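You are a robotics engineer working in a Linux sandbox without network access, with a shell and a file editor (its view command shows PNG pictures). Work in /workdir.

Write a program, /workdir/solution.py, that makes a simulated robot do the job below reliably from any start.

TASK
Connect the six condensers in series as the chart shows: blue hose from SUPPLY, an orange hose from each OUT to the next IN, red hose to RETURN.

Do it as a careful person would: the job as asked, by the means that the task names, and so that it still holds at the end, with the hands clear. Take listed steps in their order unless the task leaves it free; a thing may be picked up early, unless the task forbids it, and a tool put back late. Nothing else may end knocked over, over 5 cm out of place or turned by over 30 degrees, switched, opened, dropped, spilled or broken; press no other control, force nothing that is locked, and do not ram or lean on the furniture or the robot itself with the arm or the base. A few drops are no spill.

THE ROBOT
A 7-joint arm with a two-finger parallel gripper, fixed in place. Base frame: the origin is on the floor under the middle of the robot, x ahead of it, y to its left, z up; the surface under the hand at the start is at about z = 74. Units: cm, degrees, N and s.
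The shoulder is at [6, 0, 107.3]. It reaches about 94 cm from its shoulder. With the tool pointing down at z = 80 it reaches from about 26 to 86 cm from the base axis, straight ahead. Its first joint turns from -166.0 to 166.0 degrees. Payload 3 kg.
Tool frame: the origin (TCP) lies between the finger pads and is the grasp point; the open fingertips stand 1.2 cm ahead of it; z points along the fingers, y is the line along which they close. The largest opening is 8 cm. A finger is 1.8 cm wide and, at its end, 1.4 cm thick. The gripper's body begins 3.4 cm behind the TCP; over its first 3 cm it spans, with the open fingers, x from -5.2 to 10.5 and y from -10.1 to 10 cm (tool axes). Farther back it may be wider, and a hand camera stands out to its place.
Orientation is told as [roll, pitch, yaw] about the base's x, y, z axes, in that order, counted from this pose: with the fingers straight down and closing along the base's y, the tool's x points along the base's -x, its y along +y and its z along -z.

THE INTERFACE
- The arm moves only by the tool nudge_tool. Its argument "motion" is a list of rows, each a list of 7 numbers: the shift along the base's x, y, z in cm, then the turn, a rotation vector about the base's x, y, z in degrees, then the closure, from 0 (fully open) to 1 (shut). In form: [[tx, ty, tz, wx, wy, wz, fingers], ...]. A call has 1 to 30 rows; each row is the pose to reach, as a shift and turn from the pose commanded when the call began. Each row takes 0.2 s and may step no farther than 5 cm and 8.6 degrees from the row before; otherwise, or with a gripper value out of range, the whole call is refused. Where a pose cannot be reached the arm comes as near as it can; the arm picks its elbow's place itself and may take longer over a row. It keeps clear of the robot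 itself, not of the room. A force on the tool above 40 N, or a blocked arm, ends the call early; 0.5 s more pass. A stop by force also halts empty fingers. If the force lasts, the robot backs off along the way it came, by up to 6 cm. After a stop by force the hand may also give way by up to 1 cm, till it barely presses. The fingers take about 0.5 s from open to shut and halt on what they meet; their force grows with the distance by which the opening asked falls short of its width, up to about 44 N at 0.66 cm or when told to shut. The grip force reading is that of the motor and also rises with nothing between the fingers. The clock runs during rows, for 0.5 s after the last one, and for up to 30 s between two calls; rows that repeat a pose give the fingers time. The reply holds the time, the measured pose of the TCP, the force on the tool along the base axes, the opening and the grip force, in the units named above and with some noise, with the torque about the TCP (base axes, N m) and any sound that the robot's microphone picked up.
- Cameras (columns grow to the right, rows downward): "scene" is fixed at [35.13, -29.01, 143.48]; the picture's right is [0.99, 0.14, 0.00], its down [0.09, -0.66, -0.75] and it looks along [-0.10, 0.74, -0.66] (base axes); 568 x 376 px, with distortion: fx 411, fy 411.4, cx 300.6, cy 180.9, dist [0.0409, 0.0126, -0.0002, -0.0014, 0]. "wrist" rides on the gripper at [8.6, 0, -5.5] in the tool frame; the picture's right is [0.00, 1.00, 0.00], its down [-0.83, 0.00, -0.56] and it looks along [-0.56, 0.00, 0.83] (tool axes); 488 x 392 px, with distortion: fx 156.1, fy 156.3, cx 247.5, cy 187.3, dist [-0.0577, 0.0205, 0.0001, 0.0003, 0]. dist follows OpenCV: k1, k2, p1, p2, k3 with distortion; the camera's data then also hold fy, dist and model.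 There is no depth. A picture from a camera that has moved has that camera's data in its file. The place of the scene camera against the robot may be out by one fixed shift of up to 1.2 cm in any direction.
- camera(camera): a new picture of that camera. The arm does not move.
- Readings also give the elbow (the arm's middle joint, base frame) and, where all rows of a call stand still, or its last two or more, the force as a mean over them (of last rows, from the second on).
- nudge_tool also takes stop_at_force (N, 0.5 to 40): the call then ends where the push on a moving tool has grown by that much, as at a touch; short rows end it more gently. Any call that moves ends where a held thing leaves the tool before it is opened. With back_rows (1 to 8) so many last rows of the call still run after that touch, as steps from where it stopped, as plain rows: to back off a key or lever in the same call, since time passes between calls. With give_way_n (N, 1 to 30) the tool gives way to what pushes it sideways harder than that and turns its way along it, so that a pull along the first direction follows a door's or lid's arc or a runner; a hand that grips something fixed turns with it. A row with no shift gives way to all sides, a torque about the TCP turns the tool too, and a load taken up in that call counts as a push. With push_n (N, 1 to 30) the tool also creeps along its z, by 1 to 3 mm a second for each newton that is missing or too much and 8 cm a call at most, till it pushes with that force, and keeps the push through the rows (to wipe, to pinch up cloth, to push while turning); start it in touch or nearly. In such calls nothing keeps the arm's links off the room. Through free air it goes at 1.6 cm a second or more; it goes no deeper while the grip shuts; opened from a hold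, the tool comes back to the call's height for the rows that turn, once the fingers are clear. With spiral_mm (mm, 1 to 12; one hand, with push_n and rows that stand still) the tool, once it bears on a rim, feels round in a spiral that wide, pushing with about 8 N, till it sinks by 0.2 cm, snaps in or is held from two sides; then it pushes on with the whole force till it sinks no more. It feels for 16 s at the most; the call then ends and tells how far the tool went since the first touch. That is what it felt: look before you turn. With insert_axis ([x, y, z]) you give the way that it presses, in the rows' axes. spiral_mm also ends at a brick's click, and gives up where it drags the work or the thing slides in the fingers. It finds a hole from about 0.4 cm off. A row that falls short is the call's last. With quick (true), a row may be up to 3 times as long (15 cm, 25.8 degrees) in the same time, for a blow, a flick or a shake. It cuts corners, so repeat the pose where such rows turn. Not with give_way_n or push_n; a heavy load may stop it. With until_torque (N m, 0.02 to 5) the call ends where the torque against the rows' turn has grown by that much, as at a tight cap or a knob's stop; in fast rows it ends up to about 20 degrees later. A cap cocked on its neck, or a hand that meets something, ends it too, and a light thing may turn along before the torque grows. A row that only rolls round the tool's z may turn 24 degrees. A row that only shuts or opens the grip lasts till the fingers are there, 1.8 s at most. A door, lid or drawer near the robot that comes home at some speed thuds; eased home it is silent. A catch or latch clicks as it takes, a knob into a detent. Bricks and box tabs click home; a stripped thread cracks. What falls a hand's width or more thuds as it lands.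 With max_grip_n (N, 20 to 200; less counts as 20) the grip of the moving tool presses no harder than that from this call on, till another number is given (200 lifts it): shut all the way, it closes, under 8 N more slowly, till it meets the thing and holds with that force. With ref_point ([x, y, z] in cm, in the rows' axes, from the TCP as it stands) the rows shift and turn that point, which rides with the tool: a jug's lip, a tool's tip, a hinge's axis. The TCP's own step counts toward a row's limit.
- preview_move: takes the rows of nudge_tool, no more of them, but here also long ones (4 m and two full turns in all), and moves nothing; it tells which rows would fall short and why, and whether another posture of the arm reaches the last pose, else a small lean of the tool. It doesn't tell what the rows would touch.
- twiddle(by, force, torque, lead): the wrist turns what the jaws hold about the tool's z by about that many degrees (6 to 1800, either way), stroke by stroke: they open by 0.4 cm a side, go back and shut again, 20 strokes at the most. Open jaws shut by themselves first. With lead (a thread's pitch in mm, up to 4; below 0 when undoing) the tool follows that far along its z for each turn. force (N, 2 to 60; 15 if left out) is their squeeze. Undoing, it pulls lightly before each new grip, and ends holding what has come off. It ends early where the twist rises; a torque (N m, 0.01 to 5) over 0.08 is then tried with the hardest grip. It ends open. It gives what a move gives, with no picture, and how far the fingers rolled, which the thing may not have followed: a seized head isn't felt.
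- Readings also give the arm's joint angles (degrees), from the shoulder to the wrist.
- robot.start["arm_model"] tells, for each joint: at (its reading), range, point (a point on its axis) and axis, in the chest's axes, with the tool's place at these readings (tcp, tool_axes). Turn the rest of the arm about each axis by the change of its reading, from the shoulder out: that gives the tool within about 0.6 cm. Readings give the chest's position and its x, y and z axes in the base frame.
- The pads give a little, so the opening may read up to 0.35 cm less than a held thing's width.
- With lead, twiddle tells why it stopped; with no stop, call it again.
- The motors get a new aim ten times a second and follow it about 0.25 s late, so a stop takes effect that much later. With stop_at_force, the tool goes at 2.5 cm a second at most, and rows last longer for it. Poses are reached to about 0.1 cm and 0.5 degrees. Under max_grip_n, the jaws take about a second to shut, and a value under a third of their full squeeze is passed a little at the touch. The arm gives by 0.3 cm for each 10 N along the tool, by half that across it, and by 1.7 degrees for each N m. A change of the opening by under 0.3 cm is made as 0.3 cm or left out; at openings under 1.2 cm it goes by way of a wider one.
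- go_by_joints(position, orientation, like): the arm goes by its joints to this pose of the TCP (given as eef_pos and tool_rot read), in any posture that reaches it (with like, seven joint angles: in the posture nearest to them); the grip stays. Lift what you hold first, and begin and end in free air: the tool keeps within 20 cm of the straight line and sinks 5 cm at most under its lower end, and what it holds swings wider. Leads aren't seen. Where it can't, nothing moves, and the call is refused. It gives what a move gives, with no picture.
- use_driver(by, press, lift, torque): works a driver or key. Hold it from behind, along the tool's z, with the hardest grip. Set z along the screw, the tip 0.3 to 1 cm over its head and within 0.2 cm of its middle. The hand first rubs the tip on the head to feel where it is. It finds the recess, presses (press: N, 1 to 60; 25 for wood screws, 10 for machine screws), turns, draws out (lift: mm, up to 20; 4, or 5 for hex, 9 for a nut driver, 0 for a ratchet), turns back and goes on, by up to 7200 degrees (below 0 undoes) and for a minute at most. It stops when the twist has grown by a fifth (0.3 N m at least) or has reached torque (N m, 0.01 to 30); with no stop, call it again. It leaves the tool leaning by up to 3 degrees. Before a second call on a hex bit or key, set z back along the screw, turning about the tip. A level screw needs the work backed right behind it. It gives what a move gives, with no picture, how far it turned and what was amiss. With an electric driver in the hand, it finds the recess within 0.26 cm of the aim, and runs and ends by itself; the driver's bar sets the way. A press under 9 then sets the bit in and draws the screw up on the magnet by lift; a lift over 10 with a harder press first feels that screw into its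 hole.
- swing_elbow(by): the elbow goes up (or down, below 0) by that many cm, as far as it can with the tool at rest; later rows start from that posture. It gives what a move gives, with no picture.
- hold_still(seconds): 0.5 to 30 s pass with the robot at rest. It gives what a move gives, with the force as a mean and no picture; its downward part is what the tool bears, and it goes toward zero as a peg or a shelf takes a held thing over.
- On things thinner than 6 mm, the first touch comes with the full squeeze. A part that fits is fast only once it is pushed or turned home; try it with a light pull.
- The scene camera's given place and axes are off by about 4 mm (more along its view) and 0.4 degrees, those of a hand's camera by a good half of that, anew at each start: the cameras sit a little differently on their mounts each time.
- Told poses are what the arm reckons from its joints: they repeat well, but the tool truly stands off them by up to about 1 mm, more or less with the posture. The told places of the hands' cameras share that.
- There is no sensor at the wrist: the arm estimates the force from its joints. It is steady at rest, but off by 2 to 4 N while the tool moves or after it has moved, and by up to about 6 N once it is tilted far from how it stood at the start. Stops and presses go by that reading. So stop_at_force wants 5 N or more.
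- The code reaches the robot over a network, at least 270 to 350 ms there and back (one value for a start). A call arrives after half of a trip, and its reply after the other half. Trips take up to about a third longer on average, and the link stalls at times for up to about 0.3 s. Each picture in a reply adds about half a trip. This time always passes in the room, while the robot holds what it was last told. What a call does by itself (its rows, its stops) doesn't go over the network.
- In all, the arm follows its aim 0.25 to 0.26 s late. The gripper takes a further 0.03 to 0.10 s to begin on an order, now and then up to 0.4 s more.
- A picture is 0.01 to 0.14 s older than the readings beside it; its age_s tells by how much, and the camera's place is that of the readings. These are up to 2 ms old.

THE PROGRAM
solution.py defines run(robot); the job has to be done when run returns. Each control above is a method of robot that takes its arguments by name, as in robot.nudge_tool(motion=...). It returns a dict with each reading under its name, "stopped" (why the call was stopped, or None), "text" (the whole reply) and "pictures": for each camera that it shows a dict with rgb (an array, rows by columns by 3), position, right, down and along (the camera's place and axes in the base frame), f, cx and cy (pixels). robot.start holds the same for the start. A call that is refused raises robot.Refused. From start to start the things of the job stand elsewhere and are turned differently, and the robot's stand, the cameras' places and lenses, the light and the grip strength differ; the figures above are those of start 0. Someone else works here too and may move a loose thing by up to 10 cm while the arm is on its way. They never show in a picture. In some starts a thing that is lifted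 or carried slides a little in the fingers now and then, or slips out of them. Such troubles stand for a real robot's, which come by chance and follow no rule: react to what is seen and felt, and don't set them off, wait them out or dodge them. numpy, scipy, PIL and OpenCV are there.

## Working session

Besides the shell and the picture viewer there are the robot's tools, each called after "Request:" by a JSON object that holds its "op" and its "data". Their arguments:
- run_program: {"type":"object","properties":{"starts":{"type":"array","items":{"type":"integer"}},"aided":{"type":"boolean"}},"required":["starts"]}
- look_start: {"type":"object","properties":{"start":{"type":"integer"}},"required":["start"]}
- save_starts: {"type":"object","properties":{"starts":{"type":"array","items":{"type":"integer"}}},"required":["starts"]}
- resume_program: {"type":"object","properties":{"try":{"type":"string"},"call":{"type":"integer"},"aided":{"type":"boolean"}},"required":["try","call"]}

Start 0 reads:
time_s: 0.0
eef_pos: [4.22, 54.58, 106.43]
tool_rot: [0.0, 0.0, 0.0]
wrist_force: [0.0, 0.0, 0.0]
ft_torque: [0.0, 0.0, 0.0]
finger_gap: 8.0
grasp_force: 0.2
joint angles: [90.1, 0.1, 1.7, 119.4, 0.0, 60.4, 91.8]
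elbow: [5.7, 8.29, 138.93]
chest position: [-0.01, 0.0, 107.29]
chest axes: [[1.0, 0.0, 0.0], [0.0, 1.0, 0.0], [0.0, 0.0, 1.0]]
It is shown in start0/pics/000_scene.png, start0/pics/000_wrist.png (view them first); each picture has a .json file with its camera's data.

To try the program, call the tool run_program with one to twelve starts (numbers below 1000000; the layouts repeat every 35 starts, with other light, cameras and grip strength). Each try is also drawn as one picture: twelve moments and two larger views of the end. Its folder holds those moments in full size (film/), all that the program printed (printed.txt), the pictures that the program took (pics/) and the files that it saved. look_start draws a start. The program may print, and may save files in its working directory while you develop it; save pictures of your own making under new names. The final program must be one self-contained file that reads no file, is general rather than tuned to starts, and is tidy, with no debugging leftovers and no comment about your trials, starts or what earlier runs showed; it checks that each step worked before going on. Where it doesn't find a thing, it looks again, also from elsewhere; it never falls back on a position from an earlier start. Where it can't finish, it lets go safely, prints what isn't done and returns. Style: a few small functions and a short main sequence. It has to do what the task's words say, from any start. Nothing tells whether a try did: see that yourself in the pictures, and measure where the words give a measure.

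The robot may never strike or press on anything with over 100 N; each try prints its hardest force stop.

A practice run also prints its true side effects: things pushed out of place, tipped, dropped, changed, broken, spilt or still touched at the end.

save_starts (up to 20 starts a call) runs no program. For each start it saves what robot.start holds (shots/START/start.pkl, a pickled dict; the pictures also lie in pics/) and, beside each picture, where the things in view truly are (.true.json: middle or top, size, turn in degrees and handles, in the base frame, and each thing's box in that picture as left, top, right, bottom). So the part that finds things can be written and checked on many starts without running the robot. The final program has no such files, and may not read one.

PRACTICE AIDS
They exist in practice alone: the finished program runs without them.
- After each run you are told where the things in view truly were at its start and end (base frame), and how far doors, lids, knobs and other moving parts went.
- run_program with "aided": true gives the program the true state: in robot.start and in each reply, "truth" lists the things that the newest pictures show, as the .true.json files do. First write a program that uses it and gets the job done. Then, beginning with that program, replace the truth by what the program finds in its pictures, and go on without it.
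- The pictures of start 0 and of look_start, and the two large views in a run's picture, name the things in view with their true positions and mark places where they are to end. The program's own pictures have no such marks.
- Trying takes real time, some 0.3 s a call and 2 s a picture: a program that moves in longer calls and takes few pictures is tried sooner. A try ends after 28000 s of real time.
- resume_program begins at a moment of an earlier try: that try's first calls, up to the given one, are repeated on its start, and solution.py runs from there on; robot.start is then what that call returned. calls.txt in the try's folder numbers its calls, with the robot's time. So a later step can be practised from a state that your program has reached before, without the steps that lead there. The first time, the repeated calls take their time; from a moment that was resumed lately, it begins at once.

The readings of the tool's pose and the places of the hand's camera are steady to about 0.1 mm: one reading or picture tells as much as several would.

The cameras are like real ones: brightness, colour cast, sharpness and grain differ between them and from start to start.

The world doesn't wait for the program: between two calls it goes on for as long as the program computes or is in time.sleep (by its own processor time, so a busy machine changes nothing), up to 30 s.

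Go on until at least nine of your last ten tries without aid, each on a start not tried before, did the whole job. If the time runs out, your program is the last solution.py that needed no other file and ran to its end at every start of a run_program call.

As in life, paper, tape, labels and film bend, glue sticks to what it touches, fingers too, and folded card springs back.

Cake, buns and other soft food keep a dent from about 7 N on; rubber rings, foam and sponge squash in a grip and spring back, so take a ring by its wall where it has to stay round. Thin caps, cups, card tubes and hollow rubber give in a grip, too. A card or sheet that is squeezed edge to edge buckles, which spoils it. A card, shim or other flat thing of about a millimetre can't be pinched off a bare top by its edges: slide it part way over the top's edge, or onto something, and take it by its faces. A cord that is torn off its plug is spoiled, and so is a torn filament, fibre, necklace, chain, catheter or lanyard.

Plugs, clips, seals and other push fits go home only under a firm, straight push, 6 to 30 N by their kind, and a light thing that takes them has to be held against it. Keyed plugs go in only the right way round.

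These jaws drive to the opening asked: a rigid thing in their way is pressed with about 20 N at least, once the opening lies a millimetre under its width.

```bash
cd /workdir && ls -laR . | head -50 && cat start0/pics/*.json; nproc; free -g; python3 -c "import cv2, scipy, numpy; print(cv2.__version__, scipy.__version__, numpy.__version__)"; pip list 2>/dev/null
```

```text
.:
total 16
drwxr-xr-x  4 agent agent 4096 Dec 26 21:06 .
drwxr-xr-x 22 root  root  4096 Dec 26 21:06 ..
drwxr-xr-x  2 agent agent 4096 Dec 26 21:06 pics
drwxr-xr-x  3 agent agent 4096 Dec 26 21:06 start0

./pics:
total 8
drwxr-xr-x 2 agent agent 4096 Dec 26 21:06 .
drwxr-xr-x 4 agent agent 4096 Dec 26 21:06 ..

./start0:
total 12
drwxr-xr-x 3 agent agent 4096 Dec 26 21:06 .
drwxr-xr-x 4 agent agent 4096 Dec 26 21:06 ..
drwxr-xr-x 2 agent agent 4096 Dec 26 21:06 pics

./start0/pics:
total 660
drwxr-xr-x 2 agent agent   4096 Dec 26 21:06 .
drwxr-xr-x 3 agent agent   4096 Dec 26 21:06 ..
-rw-r--r-- 1 agent agent    275 Jan  1  1970 000_scene.json
-rw-r--r-- 1 agent agent 383578 Jan  1  1970 000_scene.png
-rw-r--r-- 1 agent agent    270 Jan  1  1970 000_wrist.json
-rw-r--r-- 1 agent agent 271210 Jan  1  1970 000_wrist.png
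{"position": [35.13, -29.01, 143.48], "right": [0.9908, 0.1356, 0.0], "down": [0.0898, -0.6563, -0.7492], "along": [-0.1016, 0.7422, -0.6624], "f": 411.0, "cx": 300.6, "cy": 180.9, "fy": 411.4, "dist": [0.0409, 0.0126, -0.0002, -0.0014, 0], "model": "radial", "age_s": 0.041}{"position": [-4.26, 54.44, 111.91], "right": [-0.0017, 1.0, 0.002], "down": [0.8272, 0.0003, 0.5618], "along": [0.5618, 0.0027, -0.8272], "f": 156.1, "cx": 247.5, "cy": 187.3, "fy": 156.3, "dist": [-0.0577, 0.0205, 0.0001, 0.0003, 0], "model": "radial", "age_s": 0.043}2
               total        used        free      shared  buff/cache   available
Mem:               3           0           3           0           0           3
Swap:              0           0           0
4.12.0 1.16.1 2.3.5
```

View /workdir/start0/pics/000_scene.png

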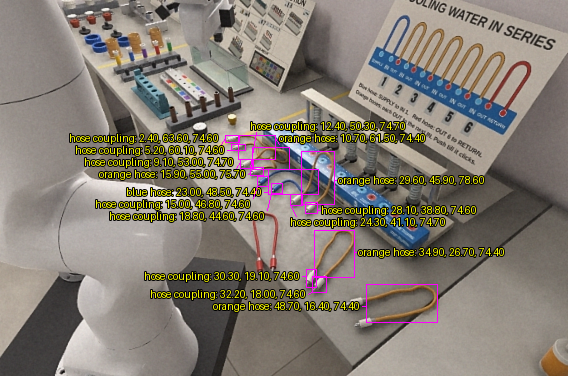

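View /workdir/start0/pics/000_wrist.png

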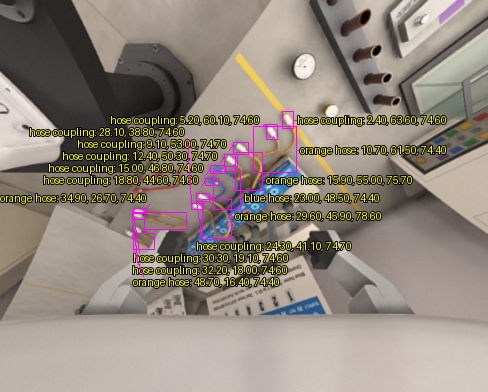

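Request:
{"op": "save_starts", "data": {"starts": [0,1,2,3,4,5,6,7,8,9,10,11]}}

```text
shots/0: start.pkl, pics/000_scene.true.json, pics/000_wrist.true.json
shots/1: start.pkl, pics/000_scene.true.json, pics/000_wrist.true.json
shots/2: start.pkl, pics/000_scene.true.json, pics/000_wrist.true.json
shots/3: start.pkl, pics/000_scene.true.json, pics/000_wrist.true.json
shots/4: start.pkl, pics/000_scene.true.json, pics/000_wrist.true.json
shots/5: start.pkl, pics/000_scene.true.json, pics/000_wrist.true.json
shots/6: start.pkl, pics/000_scene.true.json, pics/000_wrist.true.json
shots/7: start.pkl, pics/000_scene.true.json, pics/000_wrist.true.json
shots/8: start.pkl, pics/000_scene.true.json, pics/000_wrist.true.json
shots/9: start.pkl, pics/000_scene.true.json, pics/000_wrist.true.json
shots/10: start.pkl, pics/000_scene.true.json, pics/000_wrist.true.json
shots/11: start.pkl, pics/000_scene.true.json, pics/000_wrist.true.json
```

Request:
{"op": "look_start", "data": {"start": 1}}

```text
time_s: 0.0
eef_pos: [2.72, 41.08, 105.36]
tool_rot: [0.1, 0.0, 0.0]
wrist_force: [0.0, 0.0, 0.0]
ft_torque: [0.0, 0.0, 0.0]
finger_gap: 8.0
grasp_force: 0.1
joint angles: [65.1, -25.4, 27.9, 144.5, 13.6, 58.9, 83.6]
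elbow: [-0.4, -4.68, 138.99]
chest position: [0.02, -0.0, 107.3]
chest axes: [[1.0, 0.0, 0.0], [0.0, 1.0, 0.0], [0.0, 0.0, 1.0]]
pictures: runs/002_start1/pics/000_scene.png, runs/002_start1/pics/000_wrist.png
```

```bash
cd /workdir && mkdir -p v && python3 -c "
import cv2,numpy as np
for s in range(12):
    a=cv2.imread(f'shots/{s}/pics/000_scene.png'); b=cv2.imread(f'shots/{s}/pics/000_wrist.png')
    print(s,a.shape,b.shape)
a=cv2.imread('shots/0/pics/000_scene.png')
cv2.imwrite('v/a.png',cv2.resize(a,None,fx=3,fy=3,interpolation=cv2.INTER_CUBIC))
b=cv2.imread('shots/0/pics/000_wrist.png')
cv2.imwrite('v/b.png',cv2.resize(b,None,fx=3,fy=3,interpolation=cv2.INTER_CUBIC))
"
```

```text
0 (376, 568, 3) (392, 488, 3)
1 (376, 568, 3) (392, 488, 3)
2 (376, 568, 3) (392, 488, 3)
3 (376, 568, 3) (392, 488, 3)
4 (376, 568, 3) (392, 488, 3)
5 (376, 568, 3) (392, 488, 3)
6 (376, 568, 3) (392, 488, 3)
7 (376, 568, 3) (392, 488, 3)
8 (376, 568, 3) (392, 488, 3)
9 (376, 568, 3) (392, 488, 3)
10 (376, 568, 3) (392, 488, 3)
11 (376, 568, 3) (392, 488, 3)
```

View /workdir/v/a.png

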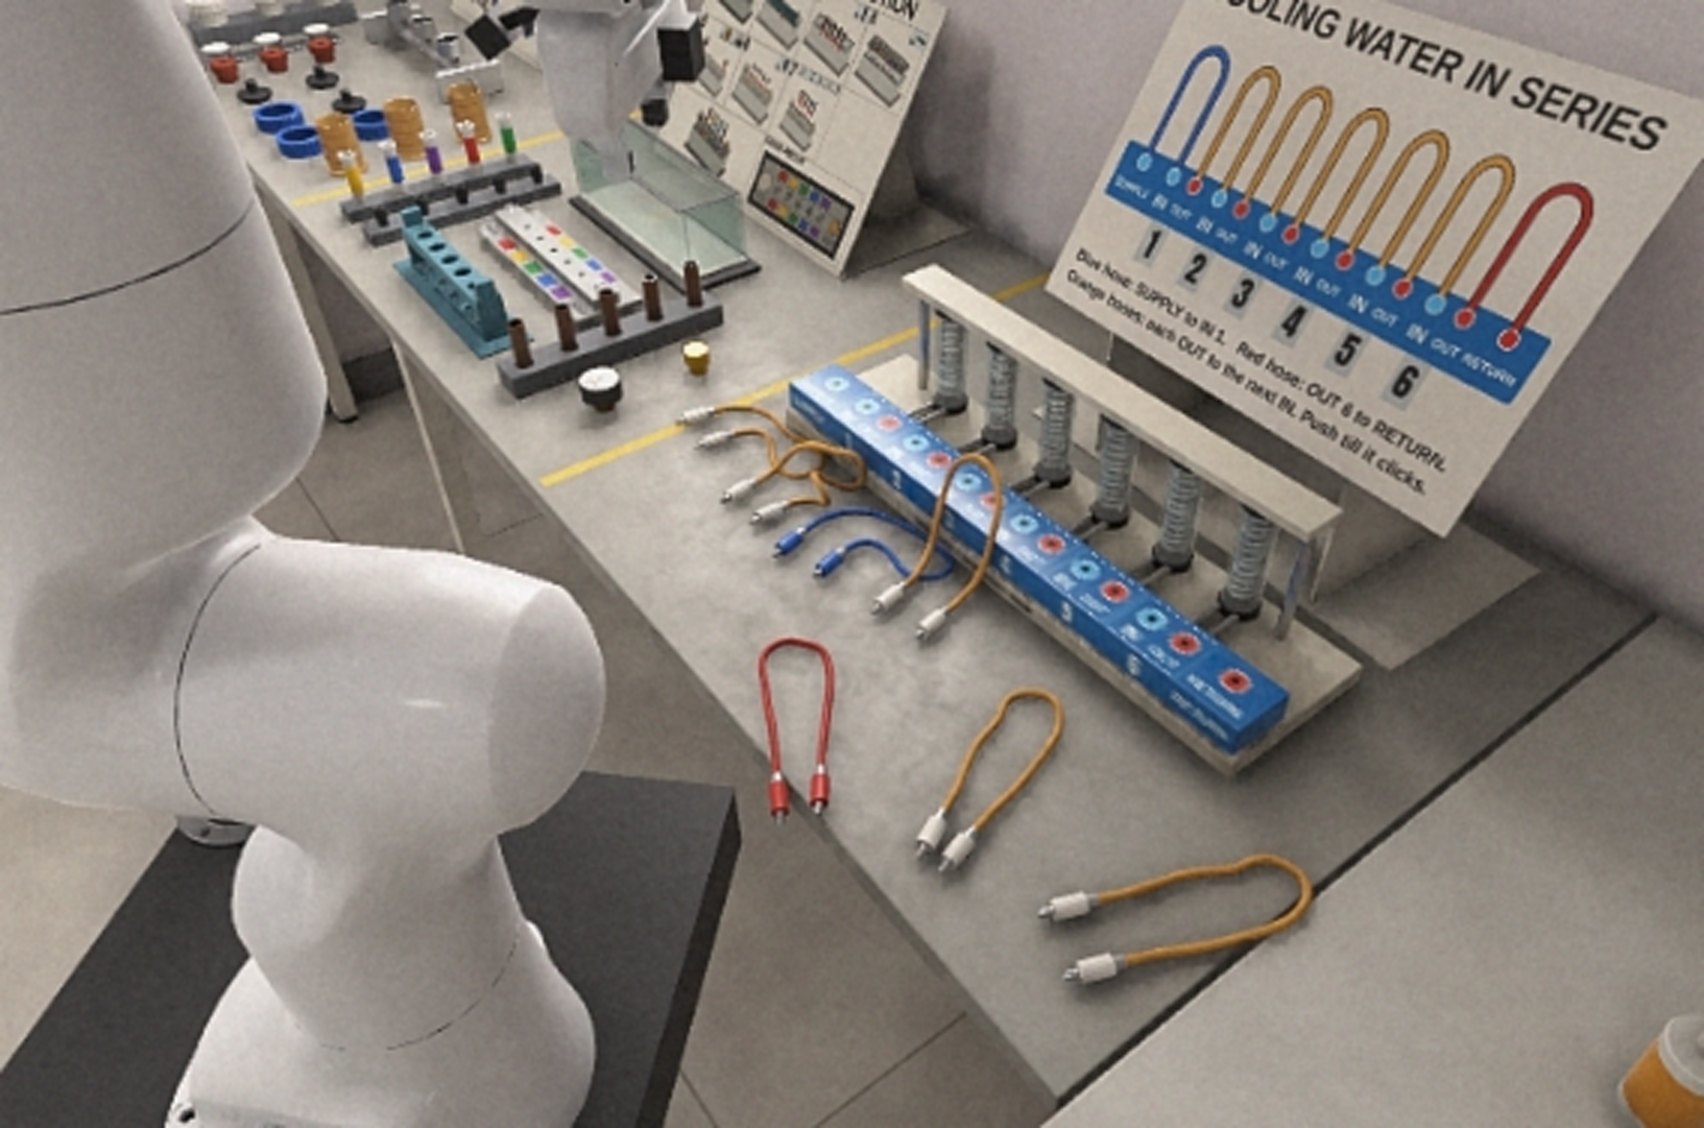

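View /workdir/v/b.png

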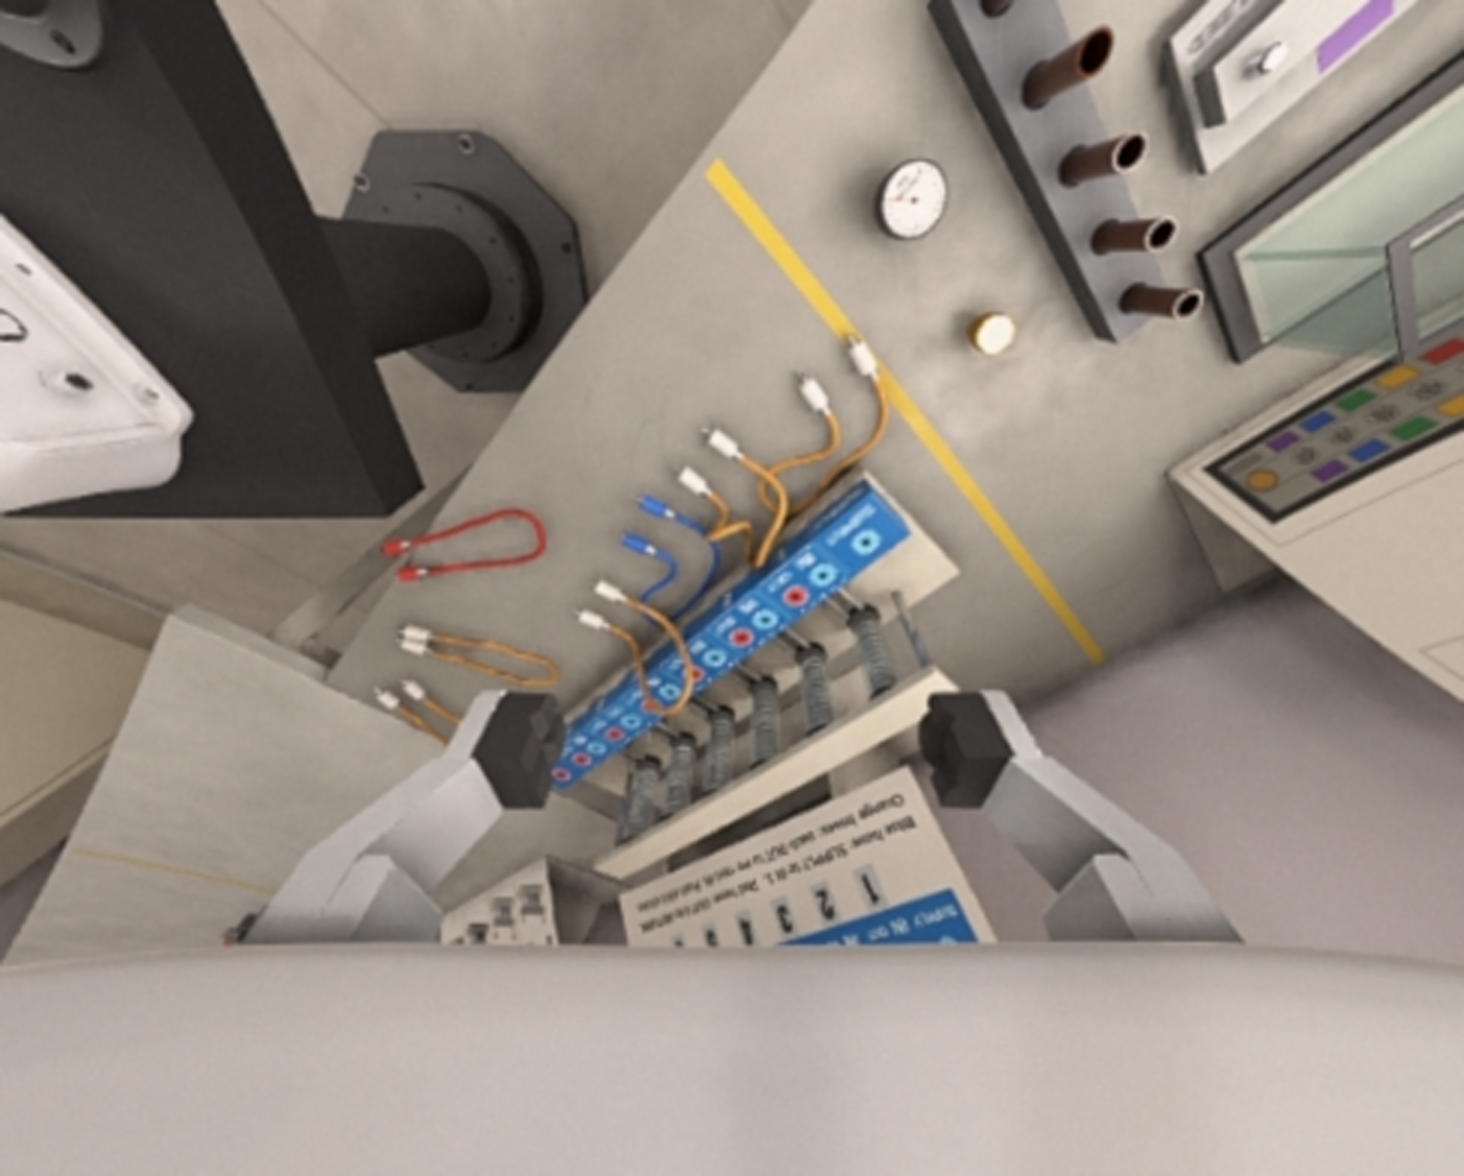

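```bash
cd /workdir && python3 -c "
import cv2,numpy as np
ims=[cv2.imread(f'shots/{s}/pics/000_scene.png') for s in range(12)]
g=np.vstack([np.hstack(ims[i*3:i*3+3]) for i in range(4)])
cv2.imwrite('v/a.png',g)
ims=[cv2.imread(f'shots/{s}/pics/000_wrist.png')[:320] for s in range(12)]
g=np.vstack([np.hstack(ims[i*3:i*3+3]) for i in range(4)])
cv2.imwrite('v/b.png',g)
"
```

```text
(no output)
```

View /workdir/v/a.png

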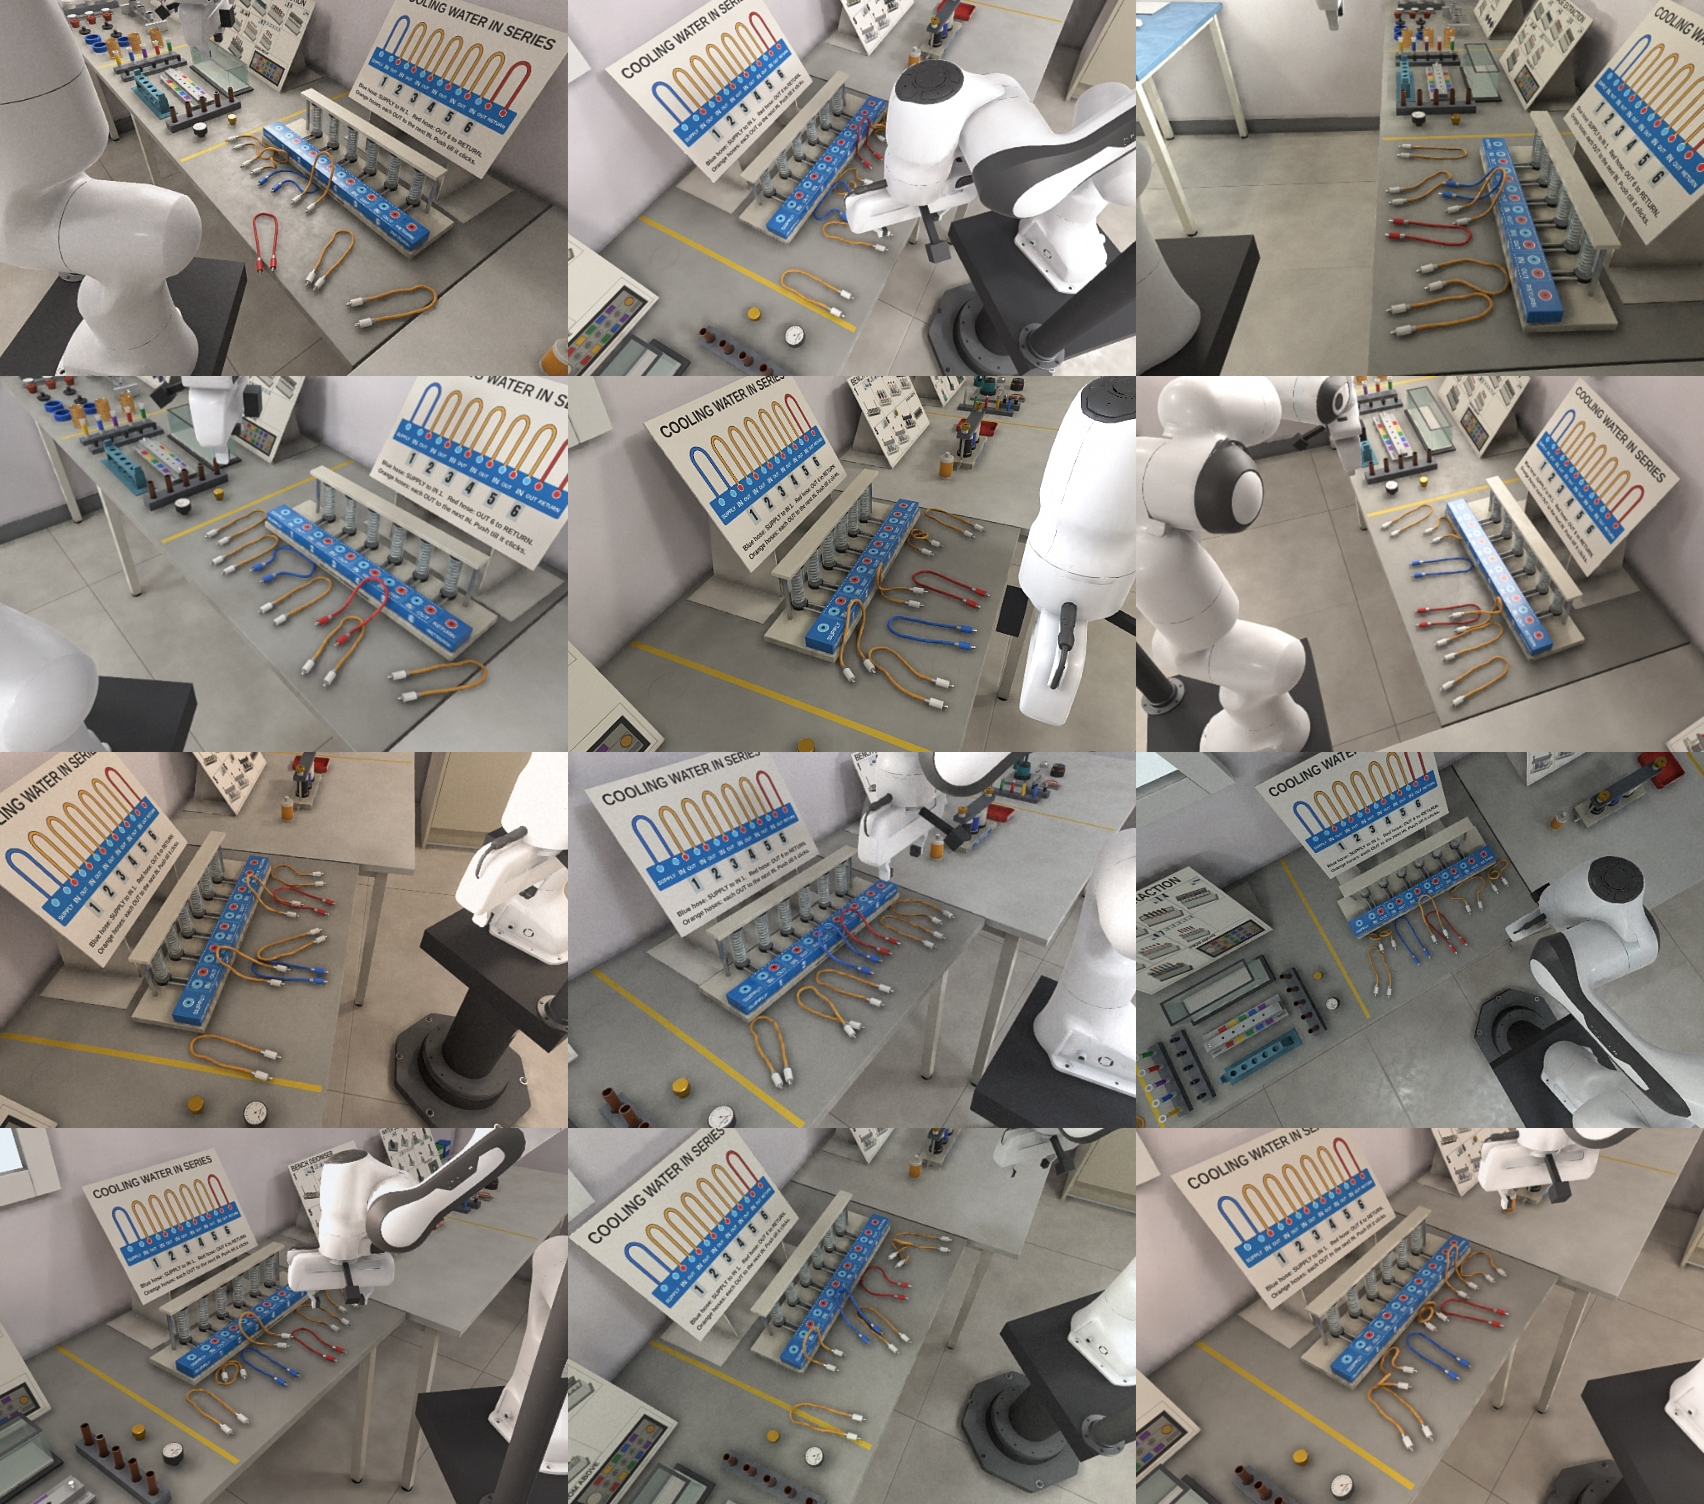

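View /workdir/v/b.png

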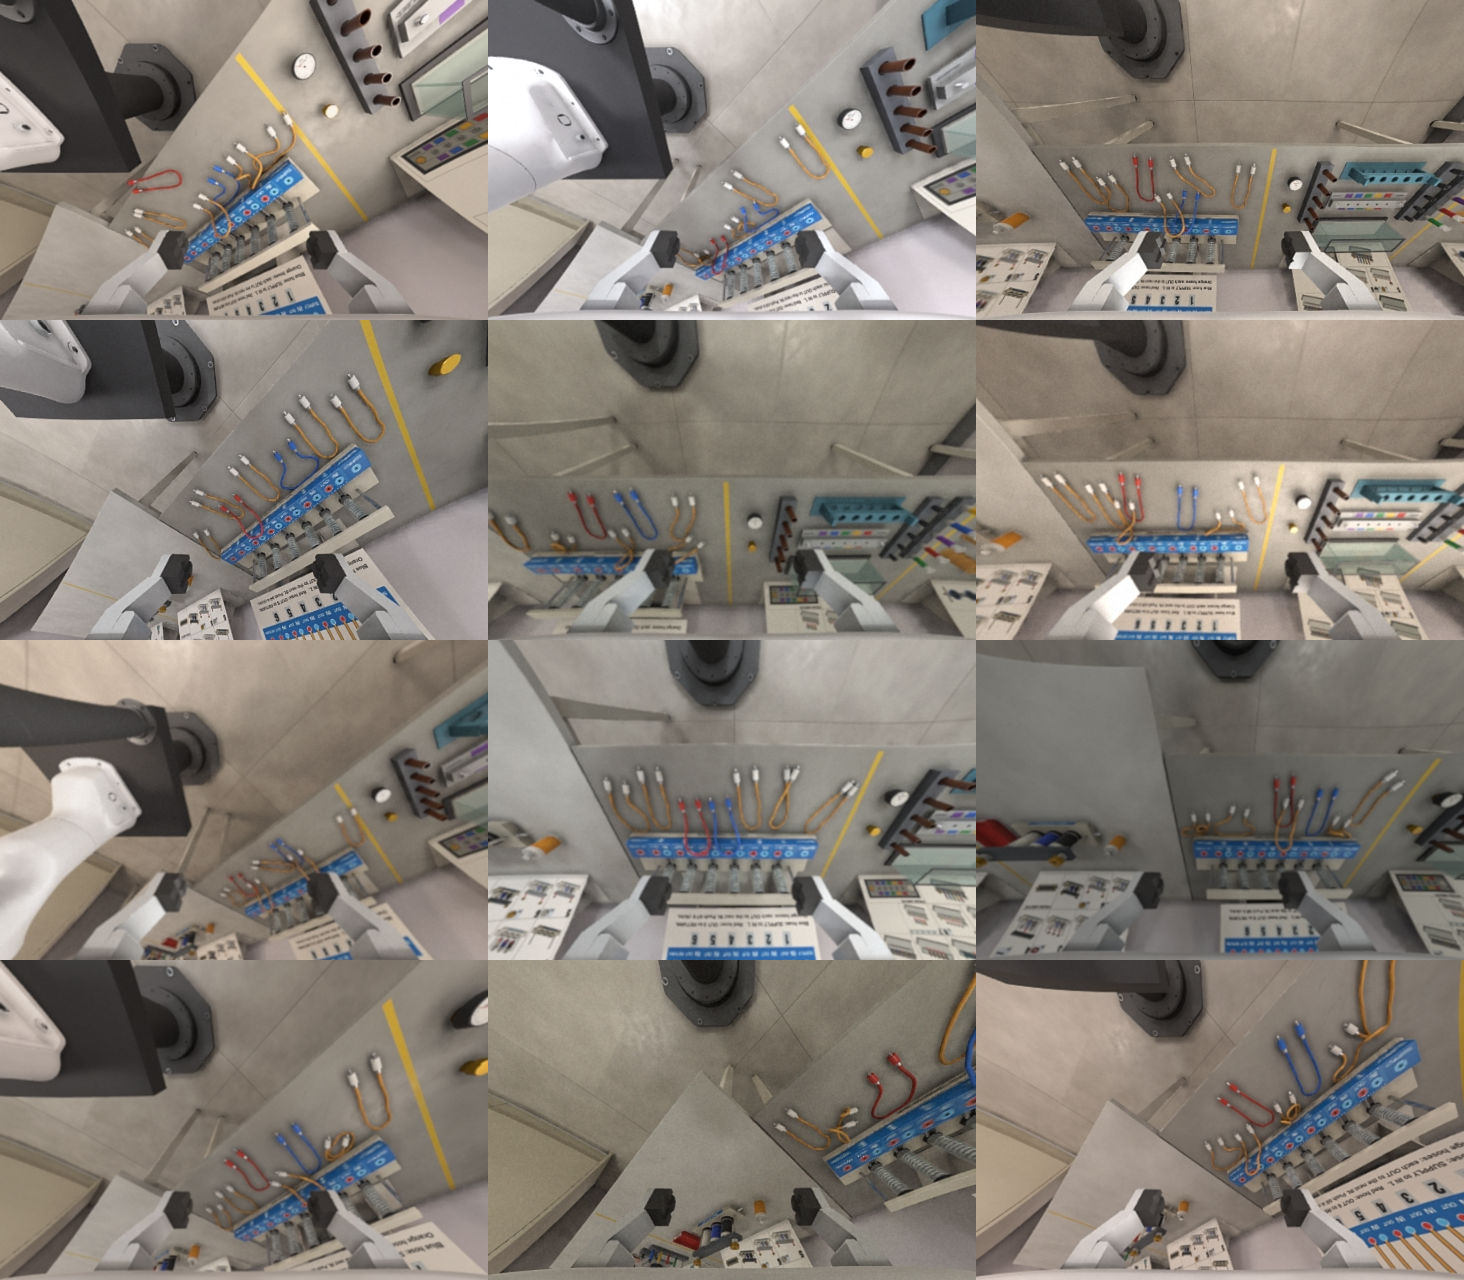

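Request:
{"op": "save_starts", "data": {"starts": [12,13,14,15,16,17,18,19,20,21,22,23]}}

```text
shots/12: start.pkl, pics/000_scene.true.json, pics/000_wrist.true.json
shots/13: start.pkl, pics/000_scene.true.json, pics/000_wrist.true.json
shots/14: start.pkl, pics/000_scene.true.json, pics/000_wrist.true.json
shots/15: start.pkl, pics/000_scene.true.json, pics/000_wrist.true.json
shots/16: start.pkl, pics/000_scene.true.json, pics/000_wrist.true.json
shots/17: start.pkl, pics/000_scene.true.json, pics/000_wrist.true.json
shots/18: start.pkl, pics/000_scene.true.json, pics/000_wrist.true.json
shots/19: start.pkl, pics/000_scene.true.json, pics/000_wrist.true.json
shots/20: start.pkl, pics/000_scene.true.json, pics/000_wrist.true.json
shots/21: start.pkl, pics/000_scene.true.json, pics/000_wrist.true.json
shots/22: start.pkl, pics/000_scene.true.json, pics/000_wrist.true.json
shots/23: start.pkl, pics/000_scene.true.json, pics/000_wrist.true.json
```

```bash
cd /workdir && python3 -c "
import json,pickle,collections,numpy as np
names=collections.Counter()
for s in range(24):
    d=pickle.load(open(f'shots/{s}/start.pkl','rb'))
    seen={}
    for c in ['scene','wrist']:
        for t in json.load(open(f'shots/{s}/pics/000_{c}.true.json'))['things']:
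            seen[(t['name'],tuple(t['centre']))]=t
    for k in seen: names[k[0]]+=1
    cs=np.array([t['centre'] for t in seen.values() if t['name']=='hose coupling'])
    ys=[t['yaw'] for t in seen.values() if t['name']=='hose coupling']
    ts=[t['tilt'] for t in seen.values() if t['name']=='hose coupling']
    print(s,d['eef_pos'],d['chest position'],len(cs),cs.mean(0).round(1),'r',np.hypot(cs[:,0],cs[:,1]).min().round(),np.hypot(cs[:,0],cs[:,1]).max().round(),'z',cs[:,2].min(),cs[:,2].max(),'yaw',min(ys),max(ys),'tilt',min(ts),max(ts), d['pictures']['wrist']['f'],d['pictures']['scene']['f'])
print(names)
"; cat runs/002_start1/pics/000_wrist.json; ls runs/*
```

```text
0 [4.22, 54.58, 106.43] [-0.01, 0.0, 107.29] 10 [17.8 43.5 74.6] r 36.0 64.0 z 74.6 74.7 yaw -52.0 -18.0 tilt 89 91 156.1 411.0
1 [2.72, 41.08, 105.36] [0.02, -0.0, 107.3] 9 [23.3 42.9 74.6] r 43.0 57.0 z 74.6 74.6 yaw -68.0 -36.0 tilt 90 90 156.1 384.8
2 [34.29, 44.24, 110.03] [0.01, -0.02, 107.3] 10 [51.1 29.5 74.6] r 51.0 71.0 z 74.6 74.7 yaw -106.0 -72.0 tilt 90 91 156.1 457.8
3 [22.06, 41.33, 110.67] [-0.01, -0.01, 107.31] 10 [23.1 45.9 74.6] r 45.0 64.0 z 74.6 74.6 yaw -50.0 -26.0 tilt 90 90 156.1 478.6
4 [38.54, 40.59, 102.32] [0.0, 0.01, 107.3] 10 [58.2 12.6 74.6] r 51.0 73.0 z 74.6 74.7 yaw -128.0 -81.0 tilt 90 92 156.1 451.0
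5 [35.73, 43.11, 108.57] [-0.0, 0.0, 107.28] 10 [50.2 29.1 74.6] r 48.0 72.0 z 74.6 74.7 yaw -100.0 -70.0 tilt 90 91 156.1 518.4
6 [-7.55, 42.31, 110.78] [-0.01, 0.0, 107.31] 10 [24.1 54.7 74.6] r 53.0 75.0 z 74.6 74.7 yaw -54.0 -5.0 tilt 90 95 156.1 415.8
7 [39.71, 10.6, 106.26] [0.01, -0.01, 107.3] 10 [43.4 14.7 74.6] r 42.0 60.0 z 74.6 74.8 yaw -125.0 102.0 tilt 86 96 156.1 436.1
8 [52.11, -6.02, 109.92] [-0.0, 0.01, 107.29] 10 [62.5 21.6 74.6] r 63.0 77.0 z 74.6 74.6 yaw -127.0 -87.0 tilt 90 90 156.1 302.1
9 [15.99, 41.26, 101.06] [0.0, -0.02, 107.29] 10 [29.9 52.2 74.6] r 56.0 71.0 z 74.6 74.7 yaw -82.0 -19.0 tilt 90 93 156.1 518.4
10 [39.12, 12.65, 104.37] [-0.01, 0.01, 107.28] 10 [23.1 57.3 74.6] r 53.0 72.0 z 74.6 74.8 yaw -161.0 -35.0 tilt 81 90 156.1 382.4
11 [34.8, 33.82, 110.44] [-0.0, 0.01, 107.31] 10 [29.9 52.2 74.6] r 54.0 66.0 z 74.6 74.7 yaw -73.0 -22.0 tilt 90 90 156.1 410.9
12 [38.63, 29.4, 105.42] [-0.0, 0.01, 107.31] 10 [43.  31.9 74.6] r 49.0 63.0 z 74.6 74.6 yaw -75.0 -23.0 tilt 90 90 156.1 518.4
13 [37.6, 37.12, 111.51] [0.01, 0.01, 107.3] 10 [26.5 48.2 74.6] r 50.0 63.0 z 74.6 74.8 yaw -72.0 -21.0 tilt 83 90 156.1 423.3
14 [48.04, 16.42, 104.87] [0.0, 0.01, 107.3] 10 [23.2 56.2 74.6] r 56.0 73.0 z 74.6 74.7 yaw -75.0 -19.0 tilt 89 90 156.1 312.6
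15 [19.76, 34.54, 102.08] [-0.01, -0.0, 107.3] 10 [51.  21.  74.6] r 46.0 74.0 z 74.6 74.6 yaw -106.0 -75.0 tilt 90 90 156.1 397.9
16 [-11.99, 47.03, 111.47] [-0.01, 0.01, 107.31] 10 [18.6 53.4 74.6] r 53.0 66.0 z 74.6 74.7 yaw -66.0 -8.0 tilt 90 91 156.1 379.3
17 [8.84, 39.31, 109.2] [-0.01, -0.01, 107.32] 10 [21.9 45.  74.6] r 45.0 66.0 z 74.6 74.7 yaw -60.0 -16.0 tilt 89 92 156.1 437.2
18 [42.1, 36.51, 108.58] [0.0, 0.0, 107.3] 10 [36.  38.8 74.6] r 46.0 61.0 z 74.6 74.7 yaw -80.0 -32.0 tilt 89 90 156.1 462.5
19 [31.93, 36.57, 110.21] [0.01, -0.01, 107.31] 10 [16.  58.1 74.7] r 53.0 80.0 z 74.6 74.8 yaw -82.0 24.0 tilt 81 91 156.1 412.9
20 [41.04, 21.98, 106.58] [0.01, -0.0, 107.31] 10 [37.3 33.7 74.6] r 47.0 60.0 z 74.6 74.7 yaw -55.0 -21.0 tilt 90 93 156.1 424.6
21 [38.02, 39.98, 108.47] [0.01, 0.01, 107.31] 10 [21.4 49.7 74.6] r 48.0 67.0 z 74.6 74.8 yaw -77.0 136.0 tilt 86 96 156.1 444.4
22 [44.01, 21.5, 110.97] [-0.0, -0.01, 107.3] 10 [51.3 30.2 74.6] r 53.0 73.0 z 74.6 74.6 yaw -106.0 -82.0 tilt 90 90 156.1 506.9
23 [38.26, 28.04, 100.72] [-0.0, -0.01, 107.3] 10 [13.4 52.2 74.7] r 45.0 71.0 z 74.6 75.3 yaw -131.0 -17.0 tilt 78 95 156.1 483.6
Counter({'hose coupling': 239, 'orange hose': 120, 'blue hose': 24, 'red hose': 1})
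{"position": [-5.73, 41.12, 110.84], "right": [0.0004, 1.0, 0.0015], "down": [0.8271, -0.0011, 0.562], "along": [0.562, 0.001, -0.8271], "f": 156.1, "cx": 247.5, "cy": 187.3, "fy": 156.3, "dist": [-0.0577, 0.0205, 0.0001, 0.0003, 0], "model": "radial", "age_s": 0.123}pics
```

View /workdir/runs/002_start1/pics/000_scene.png

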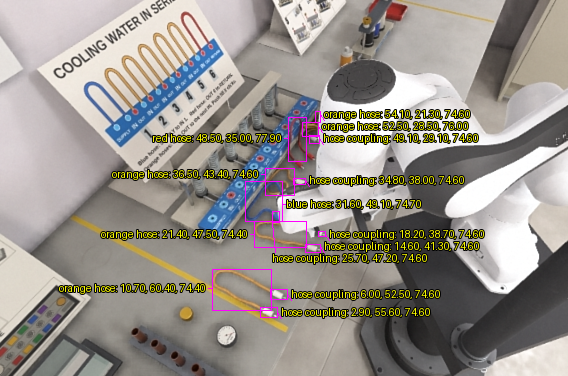

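```bash
cd /workdir && cat > lib.py <<'EOF'
import numpy as np, cv2, json, pickle, glob, os
def Kof(p): return np.array([[p['f'],0,p['cx']],[0,p['fy'],p['cy']],[0,0,1.]])
def Rof(p): return np.array([p['right'],p['down'],p['along']],float)
def rays(p,uv):
    uv=np.asarray(uv,float).reshape(-1,1,2)
    n=cv2.undistortPointsIter(uv,Kof(p),np.array(p['dist'],float),None,None,(3,50,1e-9)).reshape(-1,2)
    d=np.c_[n,np.ones(len(n))]@Rof(p)
    return d/np.linalg.norm(d,axis=1)[:,None]
def proj(p,X):
    X=np.asarray(X,float); c=(X-np.array(p['position']))@Rof(p).T
    x=c[...,0]/c[...,2]; y=c[...,1]/c[...,2]; k1,k2,p1,p2,k3=p['dist']
    r=x*x+y*y; g=1+k1*r+k2*r*r+k3*r**3
    return np.stack([p['f']*(x*g+2*p1*x*y+p2*(r+2*x*x))+p['cx'],p['fy']*(y*g+p1*(r+2*y*y)+2*p2*x*y)+p['cy']],-1)
def tri(obs):
    A=np.zeros((3,3));b=np.zeros(3)
    for p,uv in obs:
        d=rays(p,uv)[0];M=np.eye(3)-np.outer(d,d);A+=M;b+=M@np.array(p['position'])
    X=np.linalg.solve(A,b)
    return X,[float(np.linalg.norm(proj(p,X)-uv).round(2)) for p,uv in obs]
def onz(p,uv,z):
    d=rays(p,uv);o=np.array(p['position']);return o+d*((z-o[2])/d[:,2])[:,None]
def load(f):
    p=json.load(open(f[:-4]+'.json'));p['rgb']=cv2.imread(f)[...,::-1].copy()
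    for k in ('position','right','down','along','dist'): p[k]=np.array(p[k],float)
    return p
def save(f,rgb,s=1):
    if s!=1: rgb=cv2.resize(rgb,None,fx=s,fy=s,interpolation=cv2.INTER_CUBIC)
    cv2.imwrite(f,rgb[...,::-1] if rgb.ndim==3 else rgb)
def grid(ims,n):
    h=max(i.shape[0] for i in ims);w=max(i.shape[1] for i in ims)
    ims=[np.pad(i,((0,h-i.shape[0]),(0,w-i.shape[1]),(0,0))) for i in ims]
    while len(ims)%n: ims.append(np.zeros_like(ims[0]))
    return np.vstack([np.hstack(ims[i:i+n]) for i in range(0,len(ims),n)])
EOF
python3 -c "
from lib import *
s=load('shots/0/pics/000_scene.png');w=load('shots/0/pics/000_wrist.png')
f=lambda a:(np.array(a)+.5)/3-.5
for n,a,b in [('sup',(837,383),(866,541)),('in1',(868,406),(823,574)),('out1',(889,423),(795,596)),('ret',(1235,680),(560,775)),('rack front left',(903,278),(935,665)),('rack front right',(1315,528),(592,868)),('chart bl',(1045,290),(905,768)),('chart br',(1445,535),(620,895)),('base back left',(905,355),(957,572))]:
    print(n,tri([(s,f(a)),(w,f(b))]))
"
```

```text
sup (array([16.08585045, 64.78178157, 78.81908923]), [0.28, 0.31])
in1 (array([19.49011518, 61.53137735, 78.80566237]), [0.38, 0.39])
out1 (array([21.79464466, 59.19367711, 78.87790635]), [0.15, 0.14])
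ret (array([50.07687728, 31.71025332, 79.28385383]), [0.68, 0.38])
rack front left (array([21.64430464, 68.99591923, 87.64322517]), [0.72, 0.91])
rack front right (array([54.01430058, 37.43462205, 88.56568686]), [1.72, 1.08])
chart bl (array([34.52672776, 69.14109639, 87.68326951]), [0.54, 0.57])
chart br (array([63.01099726, 39.01422148, 87.85359236]), [0.7, 0.41])
base back left (array([21.15657046, 74.85312353, 75.97031987]), [0.09, 0.09])
```

```bash
cd /workdir && cat > base.py <<'EOF'
import numpy as np, time, pickle
from scipy.spatial.transform import Rotation as Rot
R0=np.diag([-1.,1,-1])
def unit(v): v=np.asarray(v,float); return v/np.linalg.norm(v)
def Rtool(rpy): return Rot.from_euler('xyz',rpy,degrees=True).as_matrix()@R0
def rpy(R): return Rot.from_matrix(R@R0).as_euler('xyz',degrees=True)
def frame(z,x):
    z=unit(z); x=unit(x-z*(x@z)); return np.c_[x,np.cross(z,x),z]
class Arm:
    def __init__(s,robot):
        s.r=robot; s.last=robot.start; s.sync(); s.g=1-s.last['finger_gap']/8; s.g=min(1,max(0,s.g)); s.log=[]
    def sync(s):
        s.p=np.array(s.last['eef_pos'],float); s.R=Rtool(s.last['tool_rot'])
    def move(s,p=None,R=None,g=None,step=4,ang=7,hold=0,**kw):
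        p=s.p if p is None else np.array(p,float); R=s.R if R is None else R; g=s.g if g is None else g
        while True:
            d=p-s.p; w=Rot.from_matrix(R@s.R.T).as_rotvec(degrees=True)
            n=max(1,int(np.ceil(max(np.linalg.norm(d)/step,np.linalg.norm(w)/ang))))
            m=min(n,30-hold)
            rows=[[*(d*k/n),*(w*k/n),g] for k in range(1,m+1)]
            rows+= [rows[-1]]*hold
            s.last=s.r.nudge_tool(motion=[[float(v) for v in r] for r in rows],**kw); s.g=g
            if s.last['stopped']: s.sync(); print('STOP',s.last['stopped']); return s.last
            s.p=s.p+d*m/n; s.R=Rot.from_rotvec(w*m/n,degrees=True).as_matrix()@s.R
            if m==n: return s.last
    def joints(s,p,R,like=None):
        kw={} if like is None else {'like':[float(v) for v in like]}
        s.last=s.r.go_by_joints(position=[float(v) for v in p],orientation=[float(v) for v in rpy(R)],**kw); s.sync(); return s.last
    def pic(s,c='wrist'):
        s.last=s.r.camera(camera=c); return s.last['pictures'][c]
    def show(s,t=''):
        l=s.last; print(t,'t',l['time_s'],'p',l['eef_pos'],'rot',l['tool_rot'],'F',l['wrist_force'],'gap',l['finger_gap'],'gf',l['grasp_force'],'q',l['joint angles'],l['stopped'])
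EOF
cat > e1.py <<'EOF'
def run(robot):
    a=Arm(robot)
    S=np.array([16.09,64.78,78.8]); E=np.array([50.08,31.71,78.8]); u=unit(E-S); Z=np.array([0,0,1.]); n=np.cross(Z,u)
    R=frame(-Z,-n)
    r=a.move(S+u*5-n*8+Z*20,R); print(r.keys(), r['pictures'].keys()); print(r['text'])
    r=robot.camera(camera='wrist'); print(r.keys(), r['pictures'].keys()); print(r['text'])
    for k in (5,17,29,41):
        a.move(S+u*k-n*3+Z*11,R); a.pic(); a.show()
    for k in (41,23,5):
        a.move(S+u*k-n*12+Z*12,R); a.pic(); a.show()
    a.move(S+u*40-n*25+Z*8,R,g=0.84); a.pic(); a.pic('scene')
    print(robot.preview_move(motion=[[0,0,0,*(u*80),0.84]])['text'])
    print(robot.preview_move(motion=[[0,0,0,0,0,170,0.84]])['text'])
    print(robot.hold_still(seconds=1)['text'])
EOF
cat base.py e1.py > solution.py
```

```text
(no output)
```

Request:
{"op": "run_program", "data": {"starts": [0], "aided": true}}

```text
start 0: the program crashed; ended at 5 s after 4 calls; force stops 0; side effects: none; picture: runs/004_start0/film.png
truly, at the start (base frame, cm): blue hose middle [23.0, 48.5, 74.4]; hose coupling middle [15.0, 46.8, 74.6], turned -29.0 degrees; hose coupling middle [18.8, 44.6, 74.6], turned -29.0 degrees; orange hose middle [10.7, 61.5, 74.4]; hose coupling middle [2.4, 63.6, 74.6], turned -52.0 degrees; hose coupling middle [5.2, 60.1, 74.6], turned -51.0 degrees; orange hose middle [15.9, 55.0, 75.7]; hose coupling middle [9.1, 53.0, 74.7], turned -38.0 degrees; hose coupling middle [12.4, 50.3, 74.7], turned -42.0 degrees; orange hose middle [34.9, 26.7, 74.4]; hose coupling middle [30.3, 19.1, 74.6], turned -18.0 degrees; hose coupling middle [32.2, 18.0, 74.6], turned -29.0 degrees; orange hose middle [29.6, 45.9, 78.6]; hose coupling middle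 [24.3, 41.1, 74.7], turned -33.0 degrees; hose coupling middle [28.1, 38.8, 74.6], turned -33.0 degrees; orange hose middle [48.7, 16.4, 74.4]
truly, at the end (base frame, cm): blue hose middle [23.0, 48.5, 74.4]; hose coupling middle [15.0, 46.8, 74.6], turned -29.0 degrees; hose coupling middle [18.8, 44.6, 74.6], turned -29.0 degrees; orange hose middle [10.7, 61.5, 74.4]; hose coupling middle [2.4, 63.6, 74.6], turned -52.0 degrees; hose coupling middle [5.2, 60.1, 74.6], turned -51.0 degrees; orange hose middle [15.9, 55.0, 75.7]; hose coupling middle [9.1, 53.0, 74.7], turned -38.0 degrees; hose coupling middle [12.4, 50.3, 74.7], turned -42.0 degrees; orange hose middle [34.9, 26.7, 74.4]; hose coupling middle [30.3, 19.1, 74.6], turned -18.0 degrees; hose coupling middle [32.2, 18.0, 74.6], turned -29.0 degrees; orange hose middle [29.6, 45.9, 78.6]; hose coupling middle [24.3, 41.1, 74.7], turned -33.0 degrees; hose coupling middle [28.1, 38.8, 74.6], turned -33.0 degrees; orange hose middle [48.7, 16.4, 74.4]
dict_keys(['stopped', 'text', 'time_s', 'eef_pos', 'tool_rot', 'wrist_force', 'ft_torque', 'finger_gap', 'grasp_force', 'joint angles', 'elbow', "joints allow a turn about the tool's z of", 'chest position', 'chest axes', 'truth', 'pictures']) dict_keys([])
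time_s: 2.1
eef_pos: [14.15, 55.6, 98.8]
tool_rot: [0.2, 0.1, 46.1]
wrist_force: [-1.3, 1.9, -1.5]
ft_torque: [-0.29, -0.16, -0.08]
finger_gap: 8.0
grasp_force: 0.0
joint angles: [82.0, 7.8, -0.4, 121.6, 0.4, 50.6, 35.3]
elbow: [7.79, 12.3, 137.5]
joints allow a turn about the tool's z of: [80.0, -240.0]
chest position: [-0.01, 0.0, 107.29]
chest axes: [[1.0, 0.0, 0.0], [0.0, 1.0, 0.0], [0.0, 0.0, 1.0]]
dict_keys(['stopped', 'text', 'taken', 'truth', 'pictures']) dict_keys(['wrist'])
taken
Traceback (most recent call last):
  File "solution.py", line 40, in run
    a.move(S+u*k-n*3+Z*11,R); a.pic(); a.show()
                                       ~~~~~~^^
  File "solution.py", line 32, in show
    l=s.last; print(t,'t',l['time_s'],'p',l['eef_pos'],'rot',l['tool_rot'],'F',l['wrist_force'],'gap',l['finger_gap'],'gf',l['grasp_force'],'q',l['joint angles'],l['stopped'])
                          ~^^^^^^^^^^
KeyError: 'time_s'
```

```bash
cd /workdir && sed -i "s/s.last=s.r.camera(camera=c); return s.last\['pictures'\]\[c\]/s.shot=s.r.camera(camera=c); return s.shot['pictures'][c]/" base.py && cat base.py e1.py > solution.py
```

```text
(no output)
```

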